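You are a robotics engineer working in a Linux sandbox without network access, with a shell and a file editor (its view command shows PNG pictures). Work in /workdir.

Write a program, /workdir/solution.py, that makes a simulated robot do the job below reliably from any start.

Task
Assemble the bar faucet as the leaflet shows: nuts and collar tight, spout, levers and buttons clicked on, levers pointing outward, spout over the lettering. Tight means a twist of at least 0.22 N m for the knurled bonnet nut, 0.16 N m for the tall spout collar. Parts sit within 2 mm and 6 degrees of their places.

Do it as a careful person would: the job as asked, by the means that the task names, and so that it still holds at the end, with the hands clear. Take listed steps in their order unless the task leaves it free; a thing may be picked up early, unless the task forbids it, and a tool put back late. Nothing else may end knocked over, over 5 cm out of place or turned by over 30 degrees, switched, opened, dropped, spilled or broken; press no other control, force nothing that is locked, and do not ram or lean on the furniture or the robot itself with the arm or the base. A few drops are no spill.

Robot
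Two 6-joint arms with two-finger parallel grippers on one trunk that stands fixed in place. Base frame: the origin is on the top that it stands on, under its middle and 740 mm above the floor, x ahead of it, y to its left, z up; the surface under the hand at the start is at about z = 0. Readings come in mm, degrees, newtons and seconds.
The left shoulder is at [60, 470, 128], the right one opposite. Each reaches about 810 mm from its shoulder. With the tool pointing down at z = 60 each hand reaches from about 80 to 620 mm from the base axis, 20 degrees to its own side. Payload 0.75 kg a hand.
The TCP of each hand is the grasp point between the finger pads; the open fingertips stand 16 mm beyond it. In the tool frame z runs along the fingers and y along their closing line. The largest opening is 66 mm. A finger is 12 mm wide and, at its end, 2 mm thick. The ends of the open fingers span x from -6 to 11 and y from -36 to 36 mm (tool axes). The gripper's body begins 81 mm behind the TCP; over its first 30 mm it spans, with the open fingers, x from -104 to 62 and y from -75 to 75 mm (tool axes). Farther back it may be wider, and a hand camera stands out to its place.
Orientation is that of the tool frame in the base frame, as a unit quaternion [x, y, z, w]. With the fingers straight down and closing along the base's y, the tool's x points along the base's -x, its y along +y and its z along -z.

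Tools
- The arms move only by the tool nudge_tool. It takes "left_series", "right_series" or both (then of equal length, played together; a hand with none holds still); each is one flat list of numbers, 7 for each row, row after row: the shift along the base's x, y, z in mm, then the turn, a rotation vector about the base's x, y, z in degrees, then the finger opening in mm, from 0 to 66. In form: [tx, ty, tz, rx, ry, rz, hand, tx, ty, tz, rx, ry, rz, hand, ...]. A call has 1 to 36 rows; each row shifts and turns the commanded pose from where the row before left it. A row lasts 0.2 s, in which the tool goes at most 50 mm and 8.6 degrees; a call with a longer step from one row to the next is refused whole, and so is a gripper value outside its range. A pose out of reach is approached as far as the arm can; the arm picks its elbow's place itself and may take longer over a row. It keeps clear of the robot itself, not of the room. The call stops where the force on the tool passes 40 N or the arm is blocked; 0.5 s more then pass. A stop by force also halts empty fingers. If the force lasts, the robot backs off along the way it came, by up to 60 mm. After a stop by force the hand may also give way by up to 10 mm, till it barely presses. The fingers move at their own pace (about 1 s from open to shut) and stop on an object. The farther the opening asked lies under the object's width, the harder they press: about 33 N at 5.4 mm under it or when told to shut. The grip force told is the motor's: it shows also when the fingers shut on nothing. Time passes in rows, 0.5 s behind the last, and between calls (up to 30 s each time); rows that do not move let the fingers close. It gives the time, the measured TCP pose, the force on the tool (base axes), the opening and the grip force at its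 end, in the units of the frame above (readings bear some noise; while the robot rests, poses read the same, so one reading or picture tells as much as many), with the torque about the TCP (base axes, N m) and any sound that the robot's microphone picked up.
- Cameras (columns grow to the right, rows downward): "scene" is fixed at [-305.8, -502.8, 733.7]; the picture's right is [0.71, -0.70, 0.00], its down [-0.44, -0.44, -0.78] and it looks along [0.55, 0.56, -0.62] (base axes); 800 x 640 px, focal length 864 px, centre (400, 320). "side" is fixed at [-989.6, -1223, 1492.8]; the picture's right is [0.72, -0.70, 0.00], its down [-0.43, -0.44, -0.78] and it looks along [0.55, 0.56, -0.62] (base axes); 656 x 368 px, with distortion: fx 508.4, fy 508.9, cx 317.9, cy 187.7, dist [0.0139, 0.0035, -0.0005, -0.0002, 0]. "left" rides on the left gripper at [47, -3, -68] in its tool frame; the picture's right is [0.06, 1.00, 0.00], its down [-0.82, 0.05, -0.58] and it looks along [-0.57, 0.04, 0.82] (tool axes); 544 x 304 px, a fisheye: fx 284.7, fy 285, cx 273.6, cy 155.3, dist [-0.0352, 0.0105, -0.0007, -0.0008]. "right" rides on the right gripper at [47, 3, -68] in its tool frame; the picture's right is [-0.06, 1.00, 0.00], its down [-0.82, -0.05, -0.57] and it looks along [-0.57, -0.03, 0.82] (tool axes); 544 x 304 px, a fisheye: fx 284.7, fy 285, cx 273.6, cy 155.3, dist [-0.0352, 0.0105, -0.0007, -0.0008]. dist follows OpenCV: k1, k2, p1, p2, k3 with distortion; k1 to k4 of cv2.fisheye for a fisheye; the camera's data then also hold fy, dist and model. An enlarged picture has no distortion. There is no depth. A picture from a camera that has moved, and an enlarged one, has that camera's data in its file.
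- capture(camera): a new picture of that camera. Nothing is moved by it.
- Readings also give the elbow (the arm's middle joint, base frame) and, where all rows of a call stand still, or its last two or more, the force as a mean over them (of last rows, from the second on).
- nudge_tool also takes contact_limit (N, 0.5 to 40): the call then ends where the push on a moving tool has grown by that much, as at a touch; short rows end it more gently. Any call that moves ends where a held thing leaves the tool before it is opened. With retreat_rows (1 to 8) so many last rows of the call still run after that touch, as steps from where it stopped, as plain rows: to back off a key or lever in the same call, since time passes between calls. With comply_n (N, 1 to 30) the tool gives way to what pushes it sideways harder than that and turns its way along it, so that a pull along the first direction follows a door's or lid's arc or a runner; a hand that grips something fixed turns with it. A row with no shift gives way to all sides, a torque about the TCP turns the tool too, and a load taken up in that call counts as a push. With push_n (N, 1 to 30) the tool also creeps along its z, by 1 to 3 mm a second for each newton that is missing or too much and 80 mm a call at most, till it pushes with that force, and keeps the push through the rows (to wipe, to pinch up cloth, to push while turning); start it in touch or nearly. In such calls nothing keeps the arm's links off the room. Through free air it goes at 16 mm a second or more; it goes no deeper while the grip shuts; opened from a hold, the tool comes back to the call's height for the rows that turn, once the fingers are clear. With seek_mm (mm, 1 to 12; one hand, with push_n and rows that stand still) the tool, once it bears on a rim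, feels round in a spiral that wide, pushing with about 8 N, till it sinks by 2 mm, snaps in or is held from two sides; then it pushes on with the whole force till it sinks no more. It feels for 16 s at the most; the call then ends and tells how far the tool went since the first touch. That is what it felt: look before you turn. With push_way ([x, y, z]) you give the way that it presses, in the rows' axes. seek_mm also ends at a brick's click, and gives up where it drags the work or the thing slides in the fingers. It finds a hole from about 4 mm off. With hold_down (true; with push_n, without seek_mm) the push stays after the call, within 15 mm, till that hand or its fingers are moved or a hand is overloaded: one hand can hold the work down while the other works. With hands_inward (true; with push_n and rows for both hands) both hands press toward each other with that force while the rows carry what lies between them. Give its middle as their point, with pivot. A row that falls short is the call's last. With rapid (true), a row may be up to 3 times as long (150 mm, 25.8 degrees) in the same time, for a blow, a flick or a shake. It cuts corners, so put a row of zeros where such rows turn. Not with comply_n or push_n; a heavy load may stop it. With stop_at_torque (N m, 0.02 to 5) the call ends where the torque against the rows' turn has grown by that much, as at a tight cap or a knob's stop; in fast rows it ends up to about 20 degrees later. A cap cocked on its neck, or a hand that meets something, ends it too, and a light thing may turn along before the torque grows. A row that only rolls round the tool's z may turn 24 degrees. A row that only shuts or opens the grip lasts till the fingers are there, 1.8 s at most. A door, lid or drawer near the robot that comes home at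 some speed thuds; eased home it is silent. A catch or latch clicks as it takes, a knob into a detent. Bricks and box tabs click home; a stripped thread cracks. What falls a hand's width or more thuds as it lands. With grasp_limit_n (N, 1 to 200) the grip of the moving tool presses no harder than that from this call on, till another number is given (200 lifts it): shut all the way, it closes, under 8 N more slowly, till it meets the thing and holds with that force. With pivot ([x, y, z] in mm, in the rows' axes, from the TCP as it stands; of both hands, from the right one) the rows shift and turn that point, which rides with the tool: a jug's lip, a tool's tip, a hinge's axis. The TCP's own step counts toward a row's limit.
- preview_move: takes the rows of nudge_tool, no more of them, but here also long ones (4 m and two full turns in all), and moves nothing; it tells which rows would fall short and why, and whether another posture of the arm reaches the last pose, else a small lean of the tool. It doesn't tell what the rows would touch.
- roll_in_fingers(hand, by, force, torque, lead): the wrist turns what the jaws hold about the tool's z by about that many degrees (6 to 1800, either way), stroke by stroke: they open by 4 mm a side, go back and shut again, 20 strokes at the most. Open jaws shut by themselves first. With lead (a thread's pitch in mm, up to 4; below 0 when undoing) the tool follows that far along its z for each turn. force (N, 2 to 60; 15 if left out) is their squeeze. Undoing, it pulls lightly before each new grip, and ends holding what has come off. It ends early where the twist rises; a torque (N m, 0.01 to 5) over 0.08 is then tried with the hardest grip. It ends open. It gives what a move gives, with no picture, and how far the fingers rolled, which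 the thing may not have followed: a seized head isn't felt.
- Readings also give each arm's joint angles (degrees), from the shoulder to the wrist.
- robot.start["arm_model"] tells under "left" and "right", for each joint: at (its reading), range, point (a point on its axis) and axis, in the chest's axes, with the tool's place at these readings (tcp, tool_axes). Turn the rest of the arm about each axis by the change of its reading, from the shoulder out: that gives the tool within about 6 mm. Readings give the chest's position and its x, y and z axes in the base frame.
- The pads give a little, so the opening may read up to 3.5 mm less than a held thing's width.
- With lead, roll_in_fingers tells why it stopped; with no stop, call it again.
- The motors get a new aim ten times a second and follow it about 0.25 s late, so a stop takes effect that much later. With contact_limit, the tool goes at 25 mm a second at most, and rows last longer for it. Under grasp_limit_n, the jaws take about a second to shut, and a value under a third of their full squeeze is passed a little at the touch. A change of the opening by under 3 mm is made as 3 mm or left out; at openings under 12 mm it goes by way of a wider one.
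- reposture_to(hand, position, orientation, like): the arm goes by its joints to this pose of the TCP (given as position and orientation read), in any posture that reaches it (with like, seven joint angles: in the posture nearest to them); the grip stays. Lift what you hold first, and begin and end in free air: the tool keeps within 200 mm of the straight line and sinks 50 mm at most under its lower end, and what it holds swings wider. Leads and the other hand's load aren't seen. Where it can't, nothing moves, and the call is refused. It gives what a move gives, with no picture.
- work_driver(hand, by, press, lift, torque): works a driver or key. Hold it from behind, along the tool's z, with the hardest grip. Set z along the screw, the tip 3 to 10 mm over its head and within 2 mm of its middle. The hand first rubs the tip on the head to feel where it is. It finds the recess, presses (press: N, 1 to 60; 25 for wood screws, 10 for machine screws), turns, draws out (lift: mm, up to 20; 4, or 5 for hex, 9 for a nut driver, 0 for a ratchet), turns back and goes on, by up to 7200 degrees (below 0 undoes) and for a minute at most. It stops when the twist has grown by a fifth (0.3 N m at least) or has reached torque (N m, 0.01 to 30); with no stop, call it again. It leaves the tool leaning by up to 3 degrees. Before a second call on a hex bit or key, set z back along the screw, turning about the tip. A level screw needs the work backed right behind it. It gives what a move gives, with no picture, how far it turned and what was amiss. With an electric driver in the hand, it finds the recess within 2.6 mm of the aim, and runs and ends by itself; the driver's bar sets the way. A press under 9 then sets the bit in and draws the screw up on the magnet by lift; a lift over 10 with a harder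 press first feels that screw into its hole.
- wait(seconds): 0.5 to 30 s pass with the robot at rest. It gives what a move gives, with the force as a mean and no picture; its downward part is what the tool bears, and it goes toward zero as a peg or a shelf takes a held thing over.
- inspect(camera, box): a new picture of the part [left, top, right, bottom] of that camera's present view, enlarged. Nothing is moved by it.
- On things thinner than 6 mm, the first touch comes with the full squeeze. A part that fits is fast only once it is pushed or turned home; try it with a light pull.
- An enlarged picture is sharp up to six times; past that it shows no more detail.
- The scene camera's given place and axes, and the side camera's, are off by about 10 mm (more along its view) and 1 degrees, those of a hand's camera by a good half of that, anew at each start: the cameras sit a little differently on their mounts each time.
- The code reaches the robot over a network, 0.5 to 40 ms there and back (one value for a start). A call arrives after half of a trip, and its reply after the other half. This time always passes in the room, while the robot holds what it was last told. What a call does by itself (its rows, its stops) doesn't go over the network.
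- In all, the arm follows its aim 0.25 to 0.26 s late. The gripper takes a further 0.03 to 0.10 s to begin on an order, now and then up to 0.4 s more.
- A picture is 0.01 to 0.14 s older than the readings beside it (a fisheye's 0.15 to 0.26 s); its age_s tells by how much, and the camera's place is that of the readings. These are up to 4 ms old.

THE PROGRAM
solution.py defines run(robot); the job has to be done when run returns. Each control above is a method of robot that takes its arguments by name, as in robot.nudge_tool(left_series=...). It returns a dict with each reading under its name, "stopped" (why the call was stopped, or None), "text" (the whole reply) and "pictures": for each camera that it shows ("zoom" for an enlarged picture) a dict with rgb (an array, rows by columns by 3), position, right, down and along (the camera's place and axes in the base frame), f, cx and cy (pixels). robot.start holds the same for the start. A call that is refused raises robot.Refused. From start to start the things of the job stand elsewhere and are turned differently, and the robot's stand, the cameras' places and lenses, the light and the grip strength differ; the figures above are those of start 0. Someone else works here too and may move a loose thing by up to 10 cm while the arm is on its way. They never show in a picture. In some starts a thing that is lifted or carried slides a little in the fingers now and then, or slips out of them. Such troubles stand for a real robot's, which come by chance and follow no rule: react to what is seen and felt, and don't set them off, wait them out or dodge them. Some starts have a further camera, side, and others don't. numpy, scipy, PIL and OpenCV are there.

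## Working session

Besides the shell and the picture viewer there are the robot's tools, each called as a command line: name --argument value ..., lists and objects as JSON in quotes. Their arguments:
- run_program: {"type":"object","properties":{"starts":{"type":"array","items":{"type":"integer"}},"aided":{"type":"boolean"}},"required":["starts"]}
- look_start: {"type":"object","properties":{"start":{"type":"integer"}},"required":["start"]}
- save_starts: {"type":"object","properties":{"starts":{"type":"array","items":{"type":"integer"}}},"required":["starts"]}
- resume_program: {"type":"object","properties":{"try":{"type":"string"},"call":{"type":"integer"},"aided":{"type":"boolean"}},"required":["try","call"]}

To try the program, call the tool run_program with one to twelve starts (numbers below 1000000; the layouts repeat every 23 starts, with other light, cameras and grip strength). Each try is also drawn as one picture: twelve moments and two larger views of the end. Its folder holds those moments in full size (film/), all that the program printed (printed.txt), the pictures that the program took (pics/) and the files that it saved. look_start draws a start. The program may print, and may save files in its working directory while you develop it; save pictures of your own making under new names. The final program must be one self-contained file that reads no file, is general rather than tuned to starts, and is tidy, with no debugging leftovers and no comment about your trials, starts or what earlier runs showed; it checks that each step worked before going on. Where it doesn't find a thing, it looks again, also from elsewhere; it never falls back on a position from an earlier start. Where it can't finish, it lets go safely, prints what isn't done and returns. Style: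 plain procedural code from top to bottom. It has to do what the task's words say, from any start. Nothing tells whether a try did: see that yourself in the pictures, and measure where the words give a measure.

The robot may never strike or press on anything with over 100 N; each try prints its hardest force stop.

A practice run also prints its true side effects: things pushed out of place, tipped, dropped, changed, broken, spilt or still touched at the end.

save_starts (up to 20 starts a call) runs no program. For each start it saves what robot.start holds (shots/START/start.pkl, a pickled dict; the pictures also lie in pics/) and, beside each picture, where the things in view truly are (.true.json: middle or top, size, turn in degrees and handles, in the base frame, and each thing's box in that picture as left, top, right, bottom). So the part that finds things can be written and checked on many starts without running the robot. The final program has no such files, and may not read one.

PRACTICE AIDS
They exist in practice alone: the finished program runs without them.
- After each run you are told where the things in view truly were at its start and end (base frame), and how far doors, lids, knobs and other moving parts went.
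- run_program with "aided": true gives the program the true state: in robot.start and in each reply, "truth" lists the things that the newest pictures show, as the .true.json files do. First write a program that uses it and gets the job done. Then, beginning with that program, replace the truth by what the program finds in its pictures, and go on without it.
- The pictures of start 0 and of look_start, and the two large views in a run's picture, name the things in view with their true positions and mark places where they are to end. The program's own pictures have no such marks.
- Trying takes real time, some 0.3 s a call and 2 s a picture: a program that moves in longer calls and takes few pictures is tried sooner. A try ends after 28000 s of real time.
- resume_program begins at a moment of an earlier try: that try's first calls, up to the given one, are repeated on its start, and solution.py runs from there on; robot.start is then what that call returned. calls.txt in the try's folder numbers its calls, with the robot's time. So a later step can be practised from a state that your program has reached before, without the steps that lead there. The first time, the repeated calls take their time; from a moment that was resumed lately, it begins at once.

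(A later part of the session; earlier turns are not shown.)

```bash
cd /workdir; cat src/65_survey.py
```

```text
# ---------------------------------------------------------------- surveying the table

BOARD_TOP = 10.0
BOARD_HALF = np.array([125.0, 110.0])
LEAFLET_HALF = np.array([20.0, 210.0])
LEAFLET_LEAN = 0.47
# The block that holds the spout: its place on the board, its half width and its top.
HOLDER = np.array([85.0, 70.0])
HOLDER_HALF = np.array([22.0, 22.0])
HOLDER_TOP = 54.0
HOLDER_TO_WALL = 942.0
BASE_PLATE_HALF = np.array([98.0, 41.0])
# Radius, first and last bearing of a sweep, and the hand's yaw against the bearing.
SWEEPS = [(360, 10, -80, -90), (400, -2, -90, 90), (320, 4, -86, -60)]
# The merit above which a reading of a part is not doubted.
SURE = 2.2
POST = make_model([ring(55, 60)], [post(55, 0, 120)])
ARM_BASE = make_model([ring(75, 90), ring(96, 12, count=100)], [post(75, 20, 90)])


def sweep_poses(arm, variant):
    """Tool poses along an arc around the arm's base from which its camera sees all that the arm can reach."""
    radius, first, last, yaw = SWEEPS[variant % len(SWEEPS)]
    return [pose((*(arm.pivots[0] + radius * about("z", bearing)[:, 0])[:2], 255), about("z", bearing + yaw * arm.outward) @ DOWN)
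            for bearing in np.linspace(first, last, 8) * arm.outward]


def mosaic(views, height):
    """The pictures laid out on one level plane, as colours relative to the table's."""
    total, weights = 0, 1e-3
    for view in views:
        image, seen = top_view(view, height)
        weight = (seen * np.exp(-((CELLS - view.pose[:2, 3]) ** 2).sum(2) / 170 ** 2))[..., None]
        total, weights = total + weight * (image - view.arm.table), weights + weight
    return total / weights


def rectangle(half, step=6.0):
    corners = np.c_[half * [[1, 1], [-1, 1], [-1, -1], [1, -1], [1, 1]], np.zeros(5)]
    return np.vstack([line(first, second, int(np.linalg.norm(second - first) / step)) for first, second in zip(corners, corners[1:])])


def table_colour(views):
    colours = []
    for view in views:
        image, seen = top_view(view, 0)
        colours.append(image[seen & (np.linalg.norm(CELLS - view.pose[:2, 3], axis=2) < 220)])
    colours = np.vstack(colours)
    return np.median(colours[colours[:, 1] < np.percentile(colours[:, 1], 60)], 0)


def map_furnishings(job, views):
    """Find the leaflet and the two boards; gives the boards."""
    image = mosaic(views, 0)
    foot = best_rectangle(np.clip(image[..., 2] - image[..., 0], 0, 0.3) * (image[..., 2] > 0.2), LEAFLET_HALF, 14, range(-30, 31))
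    job.leaflet = foot @ pose((-LEAFLET_HALF[0], 0, 0))
    lightness = np.clip(mosaic(views, BOARD_TOP)[..., 1], 0, 0.35) * on_open_table(job, np.insert(CELLS, 2, 0, 2))
    boards = []
    for side in (1, -1):
        guess = best_rectangle(lightness * (side * (CELLS[..., 1] - job.body[1, 3]) > 100), BOARD_HALF, 12, range(-90, 90, 2))
        guess = raised(guess, BOARD_TOP)
        found = refine(views, make_model([rectangle(BOARD_HALF)]), guess, guess, spread(2, 0.01, 0.01, 1))
        if found and found.score > 0.25:
            boards.append(Record(pose=found.pose, half=BOARD_HALF))
    face = [(LEAFLET_LEAN * z, y, z) for y in range(-214, 215, 8) for z in range(0, 275, 8)]
    feet = [pose(arm.pivots[0] * [1, 1, 0]) for arm in job.arms]
    job.fixtures = [apply(job.leaflet, face), surface(POST, pose())] + [surface(ARM_BASE, frame) for frame in feet]
    job.slabs = boards + [Record(pose=raised(frame, BOARD_TOP) @ pose(rotation=about("z", yaw)), half=BASE_PLATE_HALF)
                          for frame in feet for yaw in range(0, 180, 45)]
    return boards


def on_open_table(job, places):
    """Which places are clear of the leaflet, the post, the arms' bases and the table's ends."""
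    depth, side = np.moveaxis(apply(inverse(job.leaflet), places)[..., :2], -1, 0)
    result = ((depth < -3) | (abs(side) > 215)) & (np.hypot(places[..., 0], places[..., 1]) > 65)
    result &= abs(places[..., 1]) < 550
    for arm in job.arms:
        result &= np.linalg.norm(places[..., :2] - arm.pivots[0][:2], axis=-1) > 100
    return result


def find_spout(job, views, boards):
    """Look for the spout in its holder, which stands near a corner of one of the boards."""
    for yaw in (0, 40, -40, 80, -80, 120, -120, 180):
        fits = []
        for board, corner in product(boards, product((1, -1), repeat=2)):
            holder = board.pose @ pose((*HOLDER * corner, HOLDER_TOP - BOARD_TOP))
            guess = pose(holder[:3, 3], about("z", yaw))
            near = sorted(views, key=lambda view: len(edges_in_picture(view, MODELS["spout"], guess)[0]))[-3:]
            found = fit(near, MODELS["spout"], guess, spread(2.5, 1, 3, 12))
            if found and found.count > 100:
                fits.append((found.score, found.pose, holder))
        score, frame, holder = max(fits, key=lambda found: found[0], default=(0, None, None))
        if score > 0.25:
            job.slabs.append(Record(pose=holder, half=HOLDER_HALF))
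            job.loose.append(make_part("spout", frame, merit=np.inf))
            job.wall = np.clip(holder[1, 3] + HOLDER_TO_WALL, NEAREST_WALL, SIDE_LIMIT)
            return


def busy_places(job, view):
    """Places where a picture shows edges in all directions that nothing known accounts for, busiest first."""
    known = apply(inverse(view.pose), obstacles(job).data)
    known = known[known[:, 2] > 30]
    mask = cv2.dilate(view.mask, np.ones((5, 5)))
    for pixel, distance in zip(to_pixels(view, known), np.linalg.norm(known, axis=1)):
        cv2.circle(mask, (int(pixel[0]), int(pixel[1])), int(5 * view.focal[0] / distance), 255, -1)
    image, seen = top_view(Record(**{**vars(view), "mask": mask}), 18)
    seen = cv2.erode(np.uint8(seen & (np.linalg.norm(CELLS - view.pose[:2, 3], axis=2) < 0.8 * view.pose[2, 3])), np.ones((3, 3)))
    across, down = (cv2.Sobel(image, -1, order, 1 - order) * seen[..., None] for order in (1, 0))
    strength = np.sqrt((across ** 2 + down ** 2).sum(2))
    weight = np.clip(strength - 0.35, 0, 0.8) / (strength ** 2 + 1e-6)
    first, second, mixed = (cv2.GaussianBlur((one * other).sum(2) * weight, (0, 0), 4)
                            for one, other in ((across, across), (down, down), (across, down)))
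    busy = (first + second) / 2 - np.hypot((first - second) / 2, mixed)
    peaks = (busy == cv2.dilate(busy, np.ones((15, 15)))) & (busy > 0.1)
    places = np.insert(CELLS[peaks][np.argsort(-busy[peaks])], 2, 18, 1)
    return places[on_open_table(job, places)]


def tint_shares(view, points):
    """The shares of some points that a picture shows as black, brass, red and blue."""
    red, green, blue = (sample(view.image, project(view, points)) - view.arm.table).T
    redder, bluer = red - green, blue - green
    return {"black": np.mean((green < -0.3) & (bluer - redder > 0.2)), "brass": np.mean(bluer < -0.3),
            "red": np.mean((redder > 0) & (redder + bluer > 0.2)), "blue": np.mean(bluer - redder > 0.85)}


def downhill(job, place, reach):
    """The way in which the floor steps down around a place; zero where it is level."""
    ways = ring(1, 0, count=24)[:, :3]
    heights = floor_at(job, place + ways * reach)
    return unit((heights.mean() - heights) @ ways)


def settled(job, kind_name, frame, eye):
    """The pose, moved along the line of sight until the part rests on the floor."""
    for _ in range(2):
        points = apply(frame, SKINS[kind_name])
        sight = frame[:3, 3] - eye
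        frame = pose(sight / sight[2] * (floor_at(job, points) - points[:, 2]).max()) @ frame
    return frame


def resting_ways(job, kind_name, place):
    """The rotations in which a part may have come to rest: on one of its faces, or leaning on a step."""
    spec = KINDS[kind_name]
    slope = np.cross(UP, downhill(job, place, spec.reach + 6))
    leans = [(0, roll) for roll in spec.rests] + [(lean, spec.rests[0]) for lean in spec.leans if slope.any()]
    return [turn(slope * lean * DEGREE) @ about("z", yaw) @ about("x", roll) for lean, roll in leans
            for yaw in (range(0, 360, 15) if roll % 180 or spec.yaws is not ANY_WAY else [0])]


def slide_into_place(view, kind_name, frame, reach):
    """Slide a part's outline over the picture; gives how well it matches at best, and the pose for that."""
    points, pixels, normals, slopes = edges_in_picture(view, MODELS[kind_name], frame)
    if len(points) < 25:
        return -np.inf, frame
    some = np.linspace(0, len(points) - 1, 50).astype(int)
    scale = project(view, frame[:3, 3] + np.eye(3)[:2]) - project(view, frame[:3, 3])
    shifts = np.mgrid[-reach:reach:1.3, -reach:reach:1.3].reshape(2, -1).T
    nearness = closeness(view, np.float32(pixels[some]) + np.float32(shifts @ scale)[:, None], normals[some], abs(scale).max())
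    return (nearness.max() - 0.3) * len(points) ** 0.5, pose((*shifts[nearness.argmax()], 0)) @ frame


def on_level_ground(job, part):
    return not downhill(job, middle_of(part), KINDS[part.kind].reach + 4).any()


def reading(view, kind_name, guess, covariance):
    """The part of this kind that a picture shows near a guess, if its edges and its colour bear that out."""
    spec, found = KINDS[kind_name], fit([view], MODELS[kind_name], guess, covariance)
    if found is None:
        return None
    shares = tint_shares(view, apply(found.pose, spec.paint))
    tint = max(spec.tints or ("brass", "red", "blue"), key=shares.get)
    if (shares[tint] > 0.4) != bool(spec.tints):
        return None
    toppled = abs(angle_between(found.pose[:3, 2], UP) - spec.rests[0]) > 60 and 180 in spec.rests
    merit = evidence(view, MODELS[kind_name], found.pose) - 0.5 * toppled
    return make_part(kind_name, found.pose, tint if len(spec.tints) > 1 else None, merit)


def readings_as(job, view, place, kind_name):
    """The likeliest ways in which a picture shows a part of one kind at a place."""
    spec, eye = KINDS[kind_name], view.pose[:3, 3]
    around = tint_shares(view, place + np.insert(np.mgrid[-24:25:2, -24:25:2].reshape(2, -1).T, 2, 0, 1))
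    if spec.tints and max(around[tint] for tint in spec.tints) < 0.012:
        return []
    guesses = [slide_into_place(view, kind_name, settled(job, kind_name, pose(place, rotation) @ pose(-np.array(anchor)), eye), 17)
               for rotation in resting_ways(job, kind_name, place) for anchor in spec.anchors]
    readings = []
    for merit, guess in sorted(guesses, key=lambda guess: -guess[0])[:3]:
        part = make_part(kind_name, settled(job, kind_name, guess, eye))
        if merit > 0.5:
            doubt = spread(1.5, 1, 1 if abs(guess[2, 2]) > 0.99 else 3, 5) if on_level_ground(job, part) else spread(2, 4, 7, 5)
            readings.append(reading(view, kind_name, part.pose, doubt))
    return readings


def identify(job, view, place, readings=()):
    """The part that a picture shows at a place, or None."""
    readings = [*readings, *(found for name in KINDS if name != "spout" for found in readings_as(job, view, place, name))]
    best = max(filter(None, readings), key=lambda found: found.merit, default=None)
    return best if best and best.merit > 1.7 else None


def forget(job, part):
    job.loose = [other for other in job.loose if other is not part]


def lose(job, part, complaint):
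    """Strike off a part that is not where it was thought to be, so that it is looked for around there."""
    forget(job, part)
    job.lost_at = middle_of(part)
    need(False, complaint)


def note(job, part):
    """Add a part to the loose ones, unless a surer reading already fills its place."""
    skin = cKDTree(apply(part.pose, SKINS[part.kind]))
    rivals = [other for other in job.loose if np.percentile(skin.query(apply(other.pose, SKINS[other.kind]))[0], 25) < 4]
    if all(other.merit < part.merit for other in rivals):
        for other in rivals:
            forget(job, other)
        job.loose.append(part)


def scan(arm):
    """Look more closely at whatever in the camera's view is not yet known, and note the parts among it."""
    job, view, tried = arm.job, look(arm), []
    for _ in range(12):
        places = [place for place in busy_places(job, view) if all(np.linalg.norm(place - other) > 16 for other in tried)]
        if not places:
            break
        tried.append(places[0])
        part = identify(job, look(arm, places[0], 60), places[0])
        if part:
            note(job, part)


def survey(job):
    """Go over the whole table twice: for the boards, the leaflet and the spout, and then for the other parts."""
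    views = []
    for arm in job.arms:
        make_way_for(arm)
        arm.opening = WIDE_OPEN
        for goal in sweep_poses(arm, job.surveys):
            travel(arm, goal)
            views.append(look(arm))
        arm.table = table_colour([view for view in views if view.arm is arm])
    job.loose = []
    find_spout(job, views, map_furnishings(job, views))
    for arm in job.arms[::-1]:
        make_way_for(arm)
        for goal in sweep_poses(arm, job.surveys)[::-1]:
            travel(arm, goal)
            scan(arm)
    job.surveys += 1


def alike(things, like):
    return [thing for thing in things if (thing.kind, thing.colour) == (like.kind, like.colour)]


def candidates(job, spot):
    """The loose parts that would do for a spot, the surest and nearest first."""
    side = apply(job.body, (0, 4 * spot.y, 0))
    return sorted(alike(job.loose, spot), key=lambda part: (part.merit < SURE, np.linalg.norm(middle_of(part) - side)))


def wanted(job, like):
    """How many parts of this kind and colour are still to be mounted."""
    return sum(not spot.on for spot in alike(job.steps, like))


def weed(job):
    """Drop the doubtful readings of parts that the kit does not hold that many of."""
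    for part in sorted(job.loose, key=lambda part: part.merit):
        if part.merit < SURE + 0.3 and len(alike(job.loose, part)) > wanted(job, part):
            forget(job, part)


def find(job, spot):
    """The parts for a spot; a missing one is looked for around where it was lost, then all over the table."""
    for yaw in (0, 120, -120, 60, -60):
        if job.lost_at is not None and sum(part.merit > SURE for part in candidates(job, spot)) < wanted(job, spot):
            arm = nearest_arm(job, job.lost_at)
            make_way_for(arm)
            arm.opening = WIDE_OPEN
            travel(arm, viewpoint(arm, job.lost_at * [1, 1, 0] + 36 * UP, 255, yaw))
            scan(arm)
    job.lost_at = None
    if not candidates(job, spot):
        survey(job)
    weed(job)
    need(candidates(job, spot), f"no {spot.kind} is to be seen")
    return candidates(job, spot)
```

```bash
cd /workdir; cat src/70_handle.py src/90_run.py
```

```text
# ---------------------------------------------------------------- picking up and setting down

STEEPEST = 58


def in_axes(rotation, covariance):
    both = np.kron(np.eye(2), rotation)
    return both @ covariance @ both.T


def sight_part(arm, part, covariance, earlier=()):
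    """Look at a loose part and correct its pose; gives the picture."""
    view = look(arm, middle_of(part), KINDS[part.kind].reach + 22)
    found = fit([view], MODELS[part.kind], part.pose, covariance, 5, 0.45)
    if found is None or found.score < 0.3:
        lose(arm.job, part, f"the {part.kind} is no longer there")
    part.pose = refine([*earlier, view], MODELS[part.kind], found.pose, part.pose, covariance).pose
    return view


def examine(arm, part):
    """Look at a loose part from close by, from two sides where it may be leaning, and at what lies around it."""
    job, reach = arm.job, KINDS[part.kind].reach
    make_way_for(arm)
    arm.opening = WIDE_OPEN
    travel(arm, viewpoint(arm, middle_of(part), 145 + reach))
    if part.kind == "spout":
        view = sight_part(arm, part, spread(5, 2, 3, 5))
    else:
        view = look(arm, middle_of(part), reach + 32)
        found = identify(job, view, part.pose[:3, 3], [reading(view, part.kind, part.pose, spread(3, 1.5, 2, 4))])
        forget(job, part)
        if found:
            note(job, found)
        if not found or (found.kind, found.colour) != (part.kind, part.colour):
            lose(job, part, f"the {part.kind} is no longer there")
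        part = found
    scan(arm)
    weed(job)
    if not on_level_ground(job, part):
        travel(arm, viewpoint(arm, middle_of(part), 145 + reach, heading(arm) + 120))
        sight, doubt = unit(part.pose[:3, 3] - view.pose[:3, 3]), spread(0.7, 0.7, 6, 5)
        doubt[:3, :3] += 7 ** 2 * np.outer(sight, sight)
        sight_part(arm, part, doubt, [view])
    return part


def fit_held(view, part, tool, slack):
    """Find a held part in a picture: nearly as it lay in the fingers, or else slid and swung between them. Gives its pose."""
    best, clearest = None, 0
    for slide, swing, tries in ((2.5, 6, 6), (6, 20, 16)):
        doubt = in_axes(tool[:3, :3], np.diag(np.r_[slide, slack, slide, np.radians([1, swing, 2])] ** 2))
        found = fit([view], MODELS[part.kind], tool @ part.in_hand, doubt, tries)
        if found and (found.score - 0.25) * found.count ** 0.5 > clearest:
            best, clearest = found.pose, (found.score - 0.19) * found.count ** 0.5
            if found.score > 0.45:
                break
    return best


def sight_held(arm):
    """Look how a part lies between the fingers; tells whether it was seen. The spout is too near the lens for that."""
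    part = arm.held
    if part.kind == "spout":
        return False
    view = look(arm, apply(tool_pose(arm), part.in_hand[:3, 3]), KINDS[part.kind].reach + 22)
    found = fit_held(view, part, view.tool, 0.5)
    if found is not None:
        part.in_hand = inverse(view.tool) @ found
    return found is not None


def ease(arm, tree, goal, hand, offset):
    """The cost of going to a tool pose from some way off; infinite where there is no room."""
    room, height = room_at(arm, tree, goal, hand)
    if room > 2 and height > 1.5:
        room = min(room, room_at(arm, tree, pose(offset) @ goal, hand)[0], 22)
        if room > 2:
            joints = joints_for(arm, pose(offset) @ goal) / DEGREE
            return 150 / room + 0.04 * abs(joints[5]) + 0.05 * abs(joints[3]) + 0.2 * max(50 - joints[ELBOW], 0)
    return np.inf


def opening_for(part):
    return min(KINDS[part.kind].width + 20, WIDE_OPEN)


def way_in(part, goal):
    """From where the hand comes to grip a part: from above, but to the spout from under its arch."""
    return -60 * goal[:3, 2] if part.kind == "spout" else 38 * UP


def grips(arm, part, frame):
    """The grips that the arm has room for on a part that lies so, best first: tool poses in the part's axes."""
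    spec, up = KINDS[part.kind], frame[2, :3]
    tree, hand = obstacles(arm.job, but=part), hand_balls(opening_for(part))
    yaws, pitches, choices, own = spec.yaws, spec.pitches, [], cKDTree(surface(MODELS[part.kind], pose()))
    if up[2] < np.cos(10 * DEGREE) and yaws is ANY_WAY:
        yaws = np.degrees(np.arctan2(up[1], up[0])) + np.array([0, 180])
        pitches = sorted({*pitches, *range(-180, 180, 15)})
    for yaw, pitch, shift in product(yaws, pitches, spec.shifts):
        hold = spec.hold * np.clip(2 * np.cos(pitch * DEGREE), -1, 1)
        grip = pose((0, shift, hold), about("z", yaw) @ about("y", pitch) @ DOWN) @ pose(-spec.pinch)
        steepness = angle_between(-grip[:3, 2], up)
        if steepness < STEEPEST and (own.query(apply(grip, HAND_BALLS[:, :3]))[0] > HAND_BALLS[:, 3] + 8).all():
            cost = ease(arm, tree, frame @ grip, hand, way_in(part, frame @ grip)) + 0.5 * abs(pitch) + 0.3 * abs(shift) + 0.2 * steepness
            cost += 30 * sum(abs(twist_between(tried, frame @ grip) * np.repeat([1, 40], 3)).max() < 15 for tried in arm.job.tried_grips)
            choices.append(Record(cost=cost + 40 * (abs(pitch) > STEEPEST), pose=grip, slant=abs(pitch)))
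    return sorted((choice for choice in choices if choice.cost < np.inf), key=lambda choice: choice.cost)


def ways_down(arm, tree, frame, yaws, part, in_hand, over):
    """The costs and yaws at which a part, held so, can be brought down to the frame, best first."""
    hand = hand_balls(KINDS[part.kind].width + 12)
    return sorted((ease(arm, tree, twisted(frame, np.eye(6)[5] * yaw * DEGREE) @ inverse(in_hand), hand, UP * over), yaw) for yaw in yaws)


def take_hold(arm, part, grip):
    spec, offset = KINDS[part.kind], way_in(part, part.pose @ grip)
    arm.opening = opening_for(part)
    arm.job.tried_grips.append(part.pose @ grip)
    travel(arm, pose(offset) @ part.pose @ grip)
    first = sight_part(arm, part, spread(3, 1.5, 1.5, 3))
    lower(arm, pose(unit(offset) * (min(spec.half - spec.hold, 8) + 8)) @ part.pose @ grip, spec.pinch, 2.5, unit(offset))
    sight_part(arm, part, spread(1.5, 1.2, 1.5, 2), [first])
    lower(arm, part.pose @ grip, spec.pinch, 1.3, unit(offset))
    need(np.linalg.norm(miss(arm, part.pose @ grip, spec.pinch)) < 5, f"the fingers cannot get at the {part.kind}")
    set_fingers(arm, 0, grasp_limit_n=spec.squeeze)
    part.home, part.in_hand = part.pose, inverse(tool_pose(arm)) @ part.pose
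    part.in_hand[1, 3] -= apply(part.in_hand, apply(grip, spec.pinch))[1]
    if abs(arm.width - spec.width + 1) > 4:
        lose(arm.job, part, f"the fingers missed the {part.kind}")
    forget(arm.job, part)
    arm.held = part


def lift(arm):
    if arm.held.kind == "spout":
        move(arm, pose(arm.held.pose[:3, 2] * 60) @ tool_pose(arm), 8)
    else:
        rise(arm, 35)
    sight_held(arm)


def draw_back(arm, distance):
    """Draw the empty hand back along its fingers."""
    goal = tool_pose(arm) @ pose((0, 0, -distance))
    if joints_for(arm, goal) is None:
        rise(arm, distance)
    else:
        move(arm, goal, 15)


def let_go(arm):
    part, arm.held = arm.held, None
    set_fingers(arm, arm.width + 13)
    if part.kind == "spout":
        draw_back(arm, 60)
    else:
        rise(arm, 60)


def free_place(arm, part, in_hand, reachers):
    """A pose on the bare table, within the reach of these arms, where a part held so can be stood upright
    or else be laid ready for that; or None."""
    job, spec, rest = arm.job, KINDS[part.kind], np.eye(3)
    stands = angle_between(in_hand[:3, 2], -UP) < STEEPEST
    if not stands:
        rest = DOWN @ in_hand[:3, :3]
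        lean = np.degrees(np.arctan2(rest[0, 2], rest[2, 2]))
        rest = about("y", np.copysign(90, lean) - lean) @ rest
    tree, height = obstacles(job, but=part), -surface(MODELS[part.kind], pose(rotation=rest))[:, 2].min()
    places = np.array([(x, y, height) for x in range(110, 460, 15) for y in range(-300, 301, 15)], float)
    room = tree.query(places)[0] - spec.reach
    for step in ring(spec.reach + 15, 0, count=8)[:, :3]:
        room -= 100 * (floor_at(job, places + step) > 0)
    span = np.max([np.hypot(*(places - other.pivots[0])[:, :2].T) for other in reachers], 0)
    merit = np.minimum(room, 55) - 0.5 * np.maximum(span - 500, 0) - 0.03 * np.linalg.norm(places - job.body[:3, 3], axis=1)
    for index in np.argsort(-merit)[:60:4]:
        for cost, yaw in ways_down(arm, tree, pose(places[index], rest), ANY_WAY[::2], part, in_hand, 30)[:8]:
            place = pose(places[index], about("z", yaw) @ rest)
            if cost < 30 and room[index] > 15 and (stands or any(
                    then.slant < STEEPEST and then.cost < 55 for then in grips(arm, part, place))):
                return place
    return None


def set_down(arm, place):
    part, over = arm.held, 65 if arm.held.kind == "spout" else 28
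    travel(arm, raised(place @ inverse(part.in_hand), over))
    sight_held(arm)
    lower(arm, raised(place @ inverse(part.in_hand), over - 18), part.in_hand[:3, 3], 1.5)
    lower(arm, raised(place @ inverse(part.in_hand), -0.5), part.in_hand[:3, 3], 4)
    part.pose = pose((*apply(tool_pose(arm), part.in_hand[:3, 3])[:2], place[2, 3]), place[:3, :3])
    let_go(arm)
    arm.job.loose.append(part)


def mounting_way(arm, spot, part, in_hand):
    """The cost and the yaw of mounting a part that is held so."""
    tree, frame = obstacles(arm.job, but=part, port=spot.y), arm.job.body @ pose((0, spot.y, spot.release))
    return ways_down(arm, tree, frame, spot.yaws, part, in_hand, spot.entry - spot.release + 22)[0]


def plan_for(job, part, spot, arms):
    """An arm and a grip with which the part can be mounted, or else also a place to stand it for a better grip; or None."""
    options = sorted(((grip, arm) for arm in arms for grip in grips(arm, part, part.pose)), key=lambda option: option[0].cost)
    direct = [Record(cost=grip.cost + mounting_way(arm, spot, part, inverse(grip.pose))[0], arm=arm, grip=grip.pose, place=None)
              for grip, arm in [option for option in options if option[0].slant <= KINDS[part.kind].slant][:14]]
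    direct = min((plan for plan in direct if plan.cost < np.inf), key=lambda plan: plan.cost, default=None)
    if part.kind == "spout" or direct and direct.cost < 90:
        return direct
    for grip, arm in options[:6]:
        place = free_place(arm, part, inverse(grip.pose), [arm, nearest_arm(job, apply(job.body, (0, spot.y, 0)))])
        if place is not None:
            return Record(arm=arm, grip=grip.pose, place=place)
    return direct


def fetch(job, spot):
    """Get the part for a spot into a hand that can mount it."""
    for _ in range(4):
        parts = find(job, spot)
        for part in parts:
            plan = plan_for(job, part, spot, job.arms)
            if plan:
                break
        arm = plan.arm if plan else nearest_arm(job, middle_of(part))
        part = examine(arm, part)
        plan = plan_for(job, part, spot, [arm]) or plan_for(job, part, spot, job.arms)
        if not plan:
            lose(job, part, f"there is no room to grip the {part.kind}")
        if plan.arm is not arm:
            continue
        take_hold(arm, part, plan.grip)
        lift(arm)
        if plan.place is None:
            return arm
        set_down(arm, plan.place)
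    need(False, f"the {spot.kind} could not be brought into reach")

# ---------------------------------------------------------------- the job

ATTEMPTS = 8


def set_up(job):
    """Calibrate both arms on the tap body, and survey the table."""
    seen = []
    for arm in job.arms:
        make_way_for(arm)
        seen.append(calibrate(arm))
    agreed = np.mean(seen, 0)
    job.body = body_at(*agreed)
    for arm, body in zip(job.arms, seen):
        rebase(arm, body, agreed)
    survey(job)


def carry_out(job, spot):
    """Put a part on its spot, set it straight and make it fast, looking at it after each of these."""
    arm = next((arm for arm in job.arms if arm.held), None)
    if not spot.on:
        arm = arm or fetch(job, spot)
        put_on(arm, spot)
    for _ in range(6):
        seen = check(job, spot, arm)
        askew = seated(spot, seen) and spot.kind in ("lever", "spout") and angle_between(seen[:3, 0], spot.seat[:3, 0]) > 3.5
        if spot.fast and not askew or seated(spot, seen) and spot.kind in ("cover", "seal", "cartridge"):
            return
        if seen is None:
            spot.on, job.lost_at = False, apply(job.body, spot.seat[:3, 3])
            need(False, f"the {spot.kind} is not on its spot")
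        if not seated(spot, seen):
            arm = take_again(job, spot, seen)
            put_on_anew(arm, spot)
        elif askew or spot.kind == "spout":
            arm = take_again(job, spot, seen)
            turn_straight(arm, spot)
        else:
            arm = screw_down(job, spot) if spot.kind in TIGHT else click_on(job, spot)
    need(False, f"the {spot.kind} does not come home")


def free_hand(arm):
    """Take a hand up and out of the work; only a loose part comes along."""
    if arm.held and arm.held.fitted:
        arm.held = None
    if tool_pose(arm)[2, 3] > 200:
        return
    if arm.held:
        rise(arm, 60)
    else:
        if arm.opening < arm.width - 3:
            set_fingers(arm, arm.width + 13)
        draw_back(arm, 55)


def put_away(arm):
    """Set down what a hand holds: where it was picked up, or else on the bare table."""
    part, place = arm.held, arm.held.home
    make_way_for(arm)
    sight_held(arm)
    if place is None or part.kind != "spout" and ways_down(arm, obstacles(arm.job), place, [0], part, part.in_hand, 30)[0][0] == np.inf:
        place = free_place(arm, part, part.in_hand, [arm])
    need(place is not None or part.home is not None, f"there is no room to set down the {part.kind}")
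    set_down(arm, part.home if place is None else place)


def recover(job, spot):
    """After a mishap: free the hands, find the tap body again and set down what is held, but for the spout."""
    if job.dropped_at is not None and spot.seat is not None:
        spot.on |= np.hypot(*(job.dropped_at - apply(job.body, spot.seat[:3, 3]))[:2]) < 20
    job.dropped_at = None
    for arm in job.arms:
        free_hand(arm)
    regain_body(min(job.arms, key=lambda arm: (arm.held is not None, np.linalg.norm(tool_pose(arm)[:3, 3] - job.body[:3, 3]))))
    for arm in job.arms:
        if arm.held and arm.held.kind != "spout":
            put_away(arm)


def finish(job):
    """Leave both hands empty, open and clear of the work."""
    for arm in job.arms:
        free_hand(arm)
        if arm.held:
            put_away(arm)
        park(arm)
        set_fingers(arm, WIDE_OPEN)


def succeeds(action, *arguments):
    try:
        action(*arguments)
    except Exception as trouble:
        print(f"Trouble: {trouble}")
        return False
    return True


def run(robot):
    job = Record(robot=robot, steps=leaflet_steps(), body=body_at(290, 0, 0), wall=NEAREST_WALL, loose=[], slabs=[], fixtures=[],
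                 tried_grips=[], lost_at=None, dropped_at=None, snaps=0, surveys=0)
    job.arms = [make_arm(job, side) for side in ("left", "right")]
    if any(succeeds(set_up, job) for _ in range(2)):
        for spot in job.steps:
            for _ in range(ATTEMPTS):
                spot.done = succeeds(carry_out, job, spot)
                if spot.done:
                    break
                any(succeeds(recover, job, spot) for _ in range(3))
            if not spot.done:
                break
    any(succeeds(finish, job) for _ in range(3))
    undone = [spot.name for spot in job.steps if not spot.done]
    print("Not done: " + ", ".join(undone) + "." if undone else "The faucet is assembled.")
```

```bash
cd /workdir; cat src/80_mount.py; cat dev/harness.py
```

```text
# ---------------------------------------------------------------- mounting

THREAD_PITCH = 1.5
THREAD_TURN = 1080
# The twist to be read at the wrist: what the task asks for, the wrist's own friction and a margin.
TIGHT = {"nut": 0.38, "collar": 0.32}
FINGERTIP = np.array([3.5, 0, 15])
NUT_PINCH = np.array([0.5, 0, 12])


def assembly(job, but=None):
    return joined([BARE_BODY] + [placed(MODELS[spot.kind], spot.seat) for spot in job.steps
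                                 if spot.on and spot is not but and spot.kind != "seal"])


def fit_body(job, view, guess, doubts=(spread(2, 1, 0.2, 1), spread(8, 1, 0.2, 3))):
    """The pose in which a picture shows the tap body with all that is on it, or None."""
    for doubt in doubts:
        found = fit([view], assembly(job), guess, doubt, 3, 0.45)
        if found and found.score > 0.38 and (found.score - 0.2) * found.count ** 0.5 > 2.4 and abs(found.pose[2, 3] - PORT_TOP) < 3:
            return found.pose
    return None


def mask_held(view, part):
    """Blank out what a held part hides; the cover's holes can be seen through."""
    frame, blank = view.tool @ part.in_hand, np.zeros_like(view.mask)
    hides = blank.copy()
    for solid in MODELS[part.kind].rods:
        cover(hides, project(view, surface(make_model([np.zeros((0, 6))], [rod(solid.start, solid.end, solid.radius + 2)]), frame)))
    if part.kind == "cover":
        for port in (-1, 0, 1):
            top, bottom = (cover(blank.copy(), project(view, apply(frame, ring(13.6, z, port * PORT_SPACING)[:, :3]))) for z in (8, -8))
            hides &= ~(top & bottom)
    view.mask |= hides


def sight_body(arm):
    job = arm.job
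    for _ in range(2):
        view = look(arm, apply(job.body, (0, 0, -10)), 120)
        if arm.held:
            mask_held(view, arm.held)
        body = fit_body(job, view, job.body)
        if body is not None:
            job.body = body
            return
    need(False, "the tap body is not where it was")


def sight_through_cover(arm):
    """Correct the body's pose by the little of it that shows around the held cover and through its holes."""
    view = look(arm, apply(arm.job.body, (0, 0, -10)), 120)
    mask_held(view, arm.held)
    found = fit([view], BARE_BODY, arm.job.body, spread(1.5, 0.5, 0.1, 0.5), 3)
    if found and found.score > 0.35 and found.count > 40:
        arm.job.body = found.pose


def regain_body(arm):
    """Look for the tap body from above: where it was, or else wherever its light block shows."""
    job, views = arm.job, []
    make_way_for(arm)
    arm.opening = WIDE_OPEN
    for yaw in RANDOM.uniform(-60, 60) + np.array([0, 90, -90, 180]):
        travel(arm, viewpoint(arm, apply(job.body, (0, 0, -20)), 280, yaw))
        views.append(look(arm))
        guess = job.body
        if len(views) > 2:
            free = floor_at(job, np.insert(CELLS, 2, 0, 2).reshape(-1, 3), body=False).reshape(CELLS.shape[:2]) == 0
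            lightness = np.clip(mosaic(views, PORT_TOP + BLOCK_TOP)[..., 1], 0, 0.35) * free
            lightness *= np.linalg.norm(CELLS - job.body[:2, 3], axis=2) < 240
            guess = raised(best_rectangle(lightness, BLOCK_HALF, 12, range(-60, 61, 2)), PORT_TOP)
        body = fit_body(job, look(arm, apply(guess, (0, 0, -10)), 140), guess, [spread(7, 1, 0.2, 3)])
        if body is not None:
            job.body = body
            return
    need(False, "the tap body was not found")


def held_at(arm):
    """The held part's pose in the tap body's axes."""
    return inverse(arm.job.body) @ tool_pose(arm) @ arm.held.in_hand


def goal_at(arm, spot, height):
    """The tool pose that holds the part over its spot at this height."""
    return arm.job.body @ pose((0, spot.y, height), spot.seat[:3, :3]) @ inverse(arm.held.in_hand)


def foot(part):
    return apply(part.in_hand, (0, 0, -KINDS[part.kind].half))


def aim_at(arm, spot):
    """Choose how the held part is to be turned on its spot."""
    cost, yaw = mounting_way(arm, spot, arm.held, arm.held.in_hand)
    need(cost < np.inf, f"there is no room to mount the {spot.kind} as it is held")
    spot.seat = pose((0, spot.y, spot.release if spot.kind in TIGHT else spot.height), about("z", yaw))


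def watch_spout(arm):
    """Look from the other hand how the held spout hangs over the tap body; tells whether both were seen."""
    job, viewer, place = arm.job, other_arm(arm), apply(arm.job.body, (-20, 0, 75))
    for yaw, lean in ((20, 45), (-10, 40), (50, 35)):
        travel(viewer, vantage(viewer, place, 320, yaw * viewer.outward, lean))
        view = look(viewer, place, 150)
        body, spout = fit_body(job, view, job.body), fit_held(view, arm.held, tool_pose(arm), 1.2)
        if body is not None and spout is not None:
            arm.held.in_hand = inverse(tool_pose(arm)) @ job.body @ inverse(body) @ spout
            return True
    return False


def sight_load(arm):
    need((watch_spout if arm.held.kind == "spout" else sight_held)(arm), f"the {arm.held.kind} is not seen between the fingers")


def bring_over(arm, spot):
    """Carry the held part to just over its spot, looking at both on the way down."""
    make_way_for(arm)
    travel(arm, goal_at(arm, spot, spot.entry + 22))
    if spot.kind != "cover":
        sight_body(arm)
    sight_load(arm)
    lower(arm, goal_at(arm, spot, spot.entry + 9), foot(arm.held), 2.5)
    sight_load(arm)
    if spot.kind == "cover":
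        sight_through_cover(arm)
    lower(arm, goal_at(arm, spot, spot.entry + 3), foot(arm.held), 0.8)


def sink(arm, spot, step=7):
    """Go down in short steps till the part is where it is let go or is held up; tells whether it has gone on."""
    tips = apply(inverse(arm.held.in_hand), FINGERTIP + [[-5, 0, 0], [5, 0, 0]])[:, 2].min()
    release, now, stalls = max(spot.release, spot.rim - tips), held_at(arm)[2, 3], 0
    while now > release + 1 and stalls < 2:
        aim = max(release, now - step)
        inch(arm, goal_at(arm, spot, aim), foot(arm.held))
        before, now = now, held_at(arm)[2, 3]
        stalls = stalls + 1 if before - now < 0.25 * (before - aim) else 0
    centred = np.hypot(*miss(arm, goal_at(arm, spot, now), foot(arm.held))[:2]) < 1
    return now < min(spot.release + 4, spot.entry - 1) or now < release + 1 and centred


def put_on(arm, spot):
    """Lower the held part onto its spot and let go; where it catches, lift it and aim anew."""
    job = arm.job
    spot.snaps, spot.turned = job.snaps, 0
    aim_at(arm, spot)
    if spot.kind == "cover":
        travel(arm, pose(job.body[:3, 0] * -65) @ goal_at(arm, spot, spot.entry + 45))
        sight_body(arm)
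    for _ in range(3):
        bring_over(arm, spot)
        if sink(arm, spot):
            return leave_on(arm, spot)
        rise(arm, spot.entry + 22 - held_at(arm)[2, 3])
        sight_load(arm)
        aim_at(arm, spot)
    need(False, f"the {spot.kind} does not go on")


def leave_on(arm, spot):
    """Let go of a part on its spot; the spout is pushed home first."""
    if spot.kind == "spout":
        press_home(arm, spot)
    spot.on = True
    let_go(arm)


def take_again(job, spot, seen):
    """Grip a part where it is seen on its spot; gives the arm."""
    part, spot.on = make_part(spot.kind, job.body @ seen, spot.colour), False
    options = [(grip, arm) for arm in job.arms for grip in grips(arm, part, part.pose) if grip.slant <= KINDS[spot.kind].slant]
    spot.on = True
    need(options, f"there is no room to grip the {spot.kind}")
    grip, arm = min(options, key=lambda option: option[0].cost)
    make_way_for(arm)
    take_hold(arm, part, grip.pose)
    part.home = None
    return arm


def put_on_anew(arm, spot):
    spot.on = False
    lift(arm)
    put_on(arm, spot)


def turn_straight(arm, spot):
    """Turn a held lever or spout the right way on its spot."""
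    arm.held.fitted = True
    move(arm, goal_at(arm, spot, held_at(arm)[2, 3]), 5)
    inch(arm, goal_at(arm, spot, held_at(arm)[2, 3]), foot(arm.held))
    leave_on(arm, spot)


def stand_over(job, spot, tip, height, opening):
    """Bring a point of the nearer hand, fingers down, to this height on a spot's axis; gives the arm."""
    arm = nearest_arm(job, apply(job.body, (0, spot.y, 0)))
    make_way_for(arm)
    tree, hand = obstacles(job, port=spot.y), hand_balls(opening)

    def goal(yaw, over):
        return pose(apply(job.body, (0, spot.y, height + over)), about("z", yaw) @ DOWN) @ pose(-tip)

    yaw = min(range(-180, 180, 15), key=lambda yaw: ease(arm, tree, goal(yaw, 0), hand, UP * 45) + 0.02 * abs(yaw - heading(arm)))
    arm.opening = opening
    travel(arm, goal(yaw, 45))
    sight_body(arm)
    lower(arm, goal(yaw, 0), tip, 1.5)
    return arm


def wound(arm):
    """How far the wrist has rolled clockwise, in degrees."""
    return arm.joints[5] / DEGREE * np.sign(arm.axes[5] @ arm.home[:3, 2])


def twist(arm):
    """The torque with which the wrist turns its load clockwise."""
    return -arm.torques[5] * np.sign(arm.axes[5] @ arm.home[:3, 2])


def regrip(arm, spot):
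    """Wind the wrist back with the fingers open and take hold of the nut or the collar."""
    spec = KINDS[spot.kind]
    roll(arm, -160 - wound(arm), 22)
    sight_body(arm)
    for _ in range(4):
        goal = pose(apply(arm.job.body @ spot.seat, (0, 0, spec.hold)), about("z", heading(arm)) @ DOWN) @ pose(-NUT_PINCH)
        error = miss(arm, goal, NUT_PINCH)
        if np.hypot(*error[:2]) < 1 and abs(error[2]) < 3 and angle_between(tool_pose(arm)[:3, 2], -UP) < 1.2:
            break
        inch(arm, goal, NUT_PINCH)
    set_fingers(arm, 0, grasp_limit_n=200)
    need(abs(arm.width - spec.width + 1) < 3, f"the fingers missed the {spot.kind}")


def stroke(arm, spot):
    """Turn the nut or the collar as far as the wrist goes, slowly near its seat; tells whether it came tight."""
    start, stopped, target, tight = wound(arm), False, TIGHT[spot.kind], False
    if spot.turned < THREAD_TURN - 70:
        stopped = roll(arm, min(165 - start, THREAD_TURN - 60 - spot.turned), 12, stop_at_torque=0.2)["stopped"]
    if not stopped and wound(arm) < 130:
        stopped = roll(arm, 135 - wound(arm), 3, stop_at_torque=0.1)["stopped"]
    if stopped:
        bear_down(arm, 10)
        count = 0
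        while count < 2 and wound(arm) < 166 and twist(arm) < target + 0.2:
            roll(arm, 1.2, 8)
            count = count + 1 if twist(arm) > target else 0
        tight = twist(arm) > target
        roll(arm, -1, 8)
    spot.turned += wound(arm) - start
    spot.seat[2, 3] = spot.height + THREAD_PITCH * max(THREAD_TURN - spot.turned, 0) / 360
    return tight


def screw_down(job, spot):
    """Turn a nut or the collar down its thread, stroke by stroke, and then tight; the hand leans on it to keep the body still."""
    spec = KINDS[spot.kind]
    arm = stand_over(job, spot, NUT_PINCH, spot.seat[2, 3] + spec.hold, spec.width + 13)
    for _ in range(7):
        regrip(arm, spot)
        bear_down(arm, 10)
        tight = stroke(arm, spot)
        bear_down(arm, 0)
        set_fingers(arm, spec.width + 13)
        if tight:
            break
    rise(arm, 60)
    need(tight, f"the {spot.kind} does not come tight")
    spot.fast, spot.seat[2, 3] = True, spot.height
    return arm


def press_home(arm, spot):
    """Push down ever harder till the part is heard to snap in."""
    for force in (10, 15, 20, 24, 27, 27):
        if arm.job.snaps == spot.snaps:
            bear_down(arm, force)
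    bear_down(arm, 0)
    spot.fast = arm.job.snaps > spot.snaps


def click_on(job, spot):
    """Press a lever or a button home with the shut fingertips; on a lever they bear in its hollow."""
    arm = stand_over(job, spot, FINGERTIP, spot.height + (10 if spot.kind == "lever" else 7), 0)
    press_home(arm, spot)
    rise(arm, 60)
    set_fingers(arm, WIDE_OPEN)
    return arm


def check_seal(arm, spot):
    """A seal shows black in its bore, and the rim of its hole tells how deep it lies."""
    job = arm.job
    view = look(arm, apply(job.body, (0, spot.y, -8)), 25)
    eye = apply(inverse(job.body), view.pose[:3, 3]) - [0, spot.y, 0]
    away = np.degrees(np.arctan2(-eye[1], -eye[0]))
    top = ring(5.5, spot.height + 5.3, spot.y, arc=(away - 90, away + 90))
    if tint_shares(view, apply(job.body, top[:, :3]))["black"] < 0.5:
        return None
    hole = make_model([ring(3, 5.3, count=20)])
    guesses = [job.body @ pose((0, spot.y, height)) for height in np.arange(spot.height, 7, 3)]
    fits = [refine([view], hole, guess, guess, spread(0.4, 1.5, 0.5, 0.1)) for guess in guesses]
    merits = [found.merit if found else 0 for found in fits]
    if max(merits[2:]) > max(*merits[:2], 35):
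        rise(stand_over(job, spot, FINGERTIP, -4, 0), 60)
        need(False, "the seal had to be pushed down")
    return spot.seat


def check_part(arm, spot):
    """The pose, in the body's axes, in which a part shows on its spot or askew over it; or None."""
    job, spec = arm.job, KINDS[spot.kind]
    seat = job.body @ spot.seat
    others = placed(assembly(job, but=spot), inverse(spot.seat)).rods
    model = make_model([MODELS[spot.kind].edges], MODELS[spot.kind].rods + [rod(r.start, r.end, r.radius, False) for r in others])
    view = look(arm, apply(seat, spec.middle), spec.reach + 25)
    found = fit([view], model, seat, spread(0.7, 2, 1, 4), 4, 0.5)
    if not found or found.score < 0.38:
        found = fit([view], model, raised(seat, (spot.entry - spot.height) / 2), spread(4, 12, 8, 15), 16, 0.55)
        if not found or evidence(view, model, found.pose) < 1.7:
            return None
    seen = inverse(job.body) @ found.pose
    return seen if seen[2, 3] > spot.height - 2.8 else None


def seated(spot, seen):
    if seen is None:
        return False
    shift = seen[:3, 3] - spot.seat[:3, 3]
    return np.hypot(*shift[:2]) < 2.5 and abs(shift[2]) < 4 and angle_between(seen[:3, 2], UP) < 5


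def check(job, spot, arm):
    """Look at the part on a spot from where the given hand is, and from new sides unless it looks right; gives its pose or None."""
    place, yaw = apply(job.body @ spot.seat, KINDS[spot.kind].middle), RANDOM.uniform(-30, 30)
    for side in (None, -50, 50)[arm is None or spot.kind in ("cover", "spout"):]:
        if side is not None:
            arm = arm or nearest_arm(job, place)
            make_way_for(arm)
            arm.opening = WIDE_OPEN
            travel(arm, viewpoint(arm, place, 140 + KINDS[spot.kind].reach, yaw + side))
        sight_body(arm)
        seen = check_seal(arm, spot) if spot.kind == "seal" else check_part(arm, spot)
        if seated(spot, seen):
            break
    return seen

# ======== dev harness
import pickle, time as _time, os, traceback
LOG=Record(calls=0,views=0,pics=0,stack=[],t0=_time.time(),reply=None,out=open('log.txt','w'),rec=open('log.pkl','wb'),job=None,step='')
np.set_printoptions(precision=1,suppress=True,linewidth=200)
_plain=('left_','right_','time_s','chest','left joints','right joints','stops so')
def say(*a): print('#%d v%d'%(LOG.calls,LOG.views),' '*len(LOG.stack),*a,file=LOG.out,flush=True)
def _rec(kind,**d): pickle.dump((kind,d),LOG.rec); LOG.rec.flush()
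def _tag(): return LOG.step+':'+'/'.join(LOG.stack[-2:])
def _spy(robot):
    def wrap(name):
        f=getattr(robot,name)
        def g(**k):
            r=f(**k); LOG.calls+=1
            if name in('capture','inspect'): LOG.pics+=1
            elif name!='preview_move':
                LOG.reply=r
                odd=[l for l in r['text'].split('\n') if l and not l.startswith(_plain+('hardest press',))]
                if odd: say('!!',' | '.join(odd).replace('; the commanded pose is now the measured one','')[:200])
                _rec('move',call=LOG.calls,tag=_tag(),args={a:b for a,b in k.items()},reply={a:b for a,b in r.items() if a not in('pictures','text')})
            return r
        return g
    return Record(start=robot.start,Refused=robot.Refused,**{n:wrap(n) for n in('nudge_tool','capture','inspect','preview_move','roll_in_fingers','wait','reposture_to')})
_make_view=make_view
def make_view(arm,picture):
    v=_make_view(arm,picture); v.index=LOG.views; LOG.views+=1
    _rec('view',tag=_tag(),call=LOG.calls,n=LOG.pics,side=arm.side,width=arm.width,joints=arm.joints,offsets=arm.offsets,mount=arm.mount,shift=arm.shift,table=arm.table,body=arm.job.body,pic={k:x for k,x in picture.items() if k!='rgb'})
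    return v
_fit=fit
def _mname(model): return next((k for k,m in MODELS.items() if m is model),'BARE' if model is BARE_BODY else None)
def fit(views,model,guess,cov,*a,**k):
    t=_time.process_time(); f=_fit(views,model,guess,cov,*a,**k)
    _rec('fit',tag=_tag(),views=[v.index for v in views],model=_mname(model) or model,guess=guess,cov=cov,found=f,cpu=_time.process_time()-t)
    if LOG.stack and LOG.stack[-1] not in('identify','find_spout','examine','calibrate'):
        say('fit',_mname(model) or 'asm',f and '%.2f n%d moved %s'%(f.score,f.count,twist_between(guess,f.pose)/np.repeat([1,DEGREE],3)))
    return f
def _pose(P): return '%s tilt %.0f yaw %.0f'%(P[:3,3],angle_between(P[:3,2],UP),np.degrees(np.arctan2(P[1,0],P[0,0])))
def _brief(x):
    if isinstance(x,Record):
        if hasattr(x,'side'): return x.side
        if hasattr(x,'entry'): return '<%s %d>'%(x.kind,round(x.y/50))
        if hasattr(x,'kind'): return '(%s %s %s m%.1f)'%(x.colour or '',x.kind,_pose(x.pose),getattr(x,'merit',0))
        if hasattr(x,'grip'): return 'plan %s cost %.0f slant %.0f place %s'%(x.arm.side,getattr(x,'cost',-1),angle_between(x.grip[:3,2],-UP),x.place is not None and _pose(x.place))
        return ''
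    if isinstance(x,np.ndarray): return _pose(x) if x.shape==(4,4) else str(x) if x.size<7 else ''
    if isinstance(x,(list,tuple)): return '['+' '.join(_brief(y) for y in x[:6])+']'
    return '%.1f'%x if isinstance(x,float) else str(x)
def _world(job): return dict(wall=job.wall,body=job.body,loose=[Record(**vars(p)) for p in job.loose],slabs=job.slabs,fixtures=job.fixtures,leaflet=getattr(job,'leaflet',None),steps=job.steps,
    arms=[{k:v for k,v in vars(a).items() if k not in('job','lens')} for a in job.arms])
def _trace(name,after=None,enter=True):
    f=globals().get(name)
    if f is None: return
    def g(*a,**k):
        if name=='carry_out': LOG.step='%s%d'%(a[1].kind[:4],round(a[1].y/50))
        if name in('set_up','carry_out'): LOG.job=a[0]
        if name in('carry_out','plan_for','recover','finish'): _rec('world',tag=_tag()+'>'+name,call=LOG.calls,**_world(a[0]))
        if enter: say(name,*map(_brief,a))
        LOG.stack.append(name); t=_time.process_time()
        try: r=f(*a,**k)
        finally: LOG.stack.pop()
        if after: say('->',name,after(r,*a),'cpu %.1f'%(_time.process_time()-t))
        return r
    globals()[name]=g
def _arm(arm): return 'w %.1f tq %s'%(arm.width,arm.torques)
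for _n in 'set_up carry_out fetch lift put_on_anew turn_straight set_down put_on bring_over leave_on check screw_down click_on take_again recover regain_body finish put_away free_hand stand_over clear_way'.split(): _trace(_n)
_res=lambda r,*a:_brief(r)
_trace('calibrate',_res); _trace('find_spout',lambda r,job,*a:_brief(job.loose)+' boards '+' '.join(_pose(s.pose) for s in a[1]))
_trace('survey',lambda r,job:''.join('\n      '+_brief(p) for p in sorted(job.loose,key=lambda p:p.kind)))
_trace('scan',enter=False); _trace('identify',lambda r,job,view,place,*a:'at %s %s'%(place[:2],_brief(r)),False)
_trace('examine',_res); _trace('plan_for',_res,False); _trace('find',lambda r,*a:len(r),False)
_trace('take_hold',lambda r,arm,*a:_arm(arm)); _trace('watch_spout',lambda r,arm:'%s %s z %s at %s'%(r,arm.held.in_hand[:3,3],arm.held.in_hand[:3,2]*10,_pose(held_at(arm))),False); _trace('sight_held',lambda r,arm:'%s %s z %s'%(r,arm.held.in_hand[:3,3],arm.held.in_hand[:3,2]*10),False)
_trace('sight_through_cover',lambda r,arm:_pose(arm.job.body),False); _trace('sight_part',enter=False); _trace('sight_body',lambda r,arm:_pose(arm.job.body),False)
_trace('bring_over',lambda r,arm,spot:_pose(held_at(arm)),False)
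_trace('sink',lambda r,arm,*a:str(r)+' '+_pose(held_at(arm))+' '+_arm(arm),False)
_trace('stroke',lambda r,arm,spot:'%s turned %.0f'%(r,spot.turned),False); _trace('press_home',lambda r,arm,spot:'%s tip %s'%(spot.fast,apply(inverse(arm.job.body)@tool_pose(arm),FINGERTIP)),False)
_trace('check_part',_res,False); _trace('check_seal',_res,False)
def succeeds(action,*arguments):
    try: action(*arguments)
    except Exception as trouble:
        say('TROUBLE',traceback.format_exc() if not isinstance(trouble,RuntimeError) else '%s @ %s'%(trouble,'/'.join(f.name for f in traceback.extract_tb(trouble.__traceback__) if f.name not in('g','need','succeeds'))))
        print('#%d %s: %s'%(LOG.calls,LOG.step,repr(trouble) if not isinstance(trouble,RuntimeError) else trouble)); LOG.troubles=getattr(LOG,'troubles',0)+1
        if LOG.troubles>globals().get('MAX_TROUBLES',14): raise KeyboardInterrupt
        return False
    return True
_run=run
def run(robot):
    _rec('start',start=robot.start)
    try: (globals().get('experiment') or _run)(_spy(robot))
    except (Exception,KeyboardInterrupt): print(traceback.format_exc()[-300:])
    finally:
        if LOG.job: _rec('world',tag='end',call=LOG.calls,**_world(LOG.job))
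        print('calls',LOG.calls,'pics',LOG.pics,'real %.0f'%(_time.time()-LOG.t0),'cpu %.0f'%_time.process_time())
```

```bash
cd /workdir; cat dev/sp.py; cat dev/sp2.py; cat lg; ls runs | tail -20; ls shots
```

```text
exec(open('dev/off.py').read())
D=open_run('030_start7'); job=set_world(D,870)
spout=[p for p in job.loose if p.kind=='spout'][0]; job.loose=[spout]
spot=job.steps[-1]
holder=[s for s in job.slabs if s.pose[2,3]>30][0]
exec(sys.argv[1] if len(sys.argv)>1 else '')
def yawof(g):
    r=g[:3,:3]@DOWN; return round(np.degrees(np.arctan2(-r[0,1],r[1,1])))%360
for sx,sy in ((370,-310),(420,-310),(370,-360),(420,-360)):
  holder.pose=pose((sx,sy,54))
  for syaw in (-30,-15,0,15,30):
    spout.pose=pose((sx,sy,53),about('z',syaw)); out=[]
    for b in ((248,10,3),(330,10,-3),(330,10,7),(250,-45,-5),(305,-45,4),(335,-45,0)):
        job.body=body_at(b[0],b[1],b[2]*DEGREE)
        p=plan_for(job,spout,spot,job.arms)
        out.append('%s%3d c%3.0f'%(p.arm.side[0],yawof(p.grip),p.cost) if p else '---------')
    print(sx,sy,'%3d'%syaw,' | '.join(out),flush=True)
exec(open('dev/off.py').read())
D=open_run('030_start7'); job=set_world(D,870)
spout=[p for p in job.loose if p.kind=='spout'][0]; job.loose=[spout]
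spot=job.steps[-1]
holder=[s for s in job.slabs if s.pose[2,3]>30][0]
exec(sys.argv[1] if len(sys.argv)>1 else '')
def yawof(g):
    r=g[:3,:3]@DOWN; return round(np.degrees(np.arctan2(-r[0,1],r[1,1])))%360
for sx,sy in ((370,-364),):
  holder.pose=pose((sx,sy,54))
  for syaw in range(-60,61,5):
    out=[]
    for tilt in ((0,0),(3,0),(-3,0),(0,-3)):
        spout.pose=pose((sx,sy,53),about('z',syaw)@about('x',tilt[0])@about('y',tilt[1]))
        job.body=body_at(300,-40,0)
        p=plan_for(job,spout,spot,job.arms)
        out.append('%s%3d c%3.0f'%(p.arm.side[0],yawof(p.grip),p.cost) if p else '---------')
    print(sx,sy,'%3d'%syaw,' | '.join(out),flush=True)
#!/bin/bash
# ./lg run first last : the trace between two calls, without routine lines
awk -v a=$2 -v b=$3 '{n=substr($1,2)+0; if($1!~/^#/) n=last; last=n; if(n>=a&&n<=b) print}' /workdir/runs/$1/log.txt | grep -v -E "identify at.*None|-> find [0-9]| lift | fetch |bring_over (left|right)|leave_on|put_on" | sed -e 's/  */ /g; s/\[ /[/g; s/ cpu 0\.[0-9]//' | cut -c1-${4:-170}
028_start1
028_start2
028_start3
028_start4
028_start5
029_start0
029_start5
030_start0
030_start5
030_start7
031_start1
031_start2
031_start3
031_start4
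032_start1
032_start2
032_start3
032_start4
033_start0
034_start0
0
1
10
11
2
3
4
5
6
7
8
9
```

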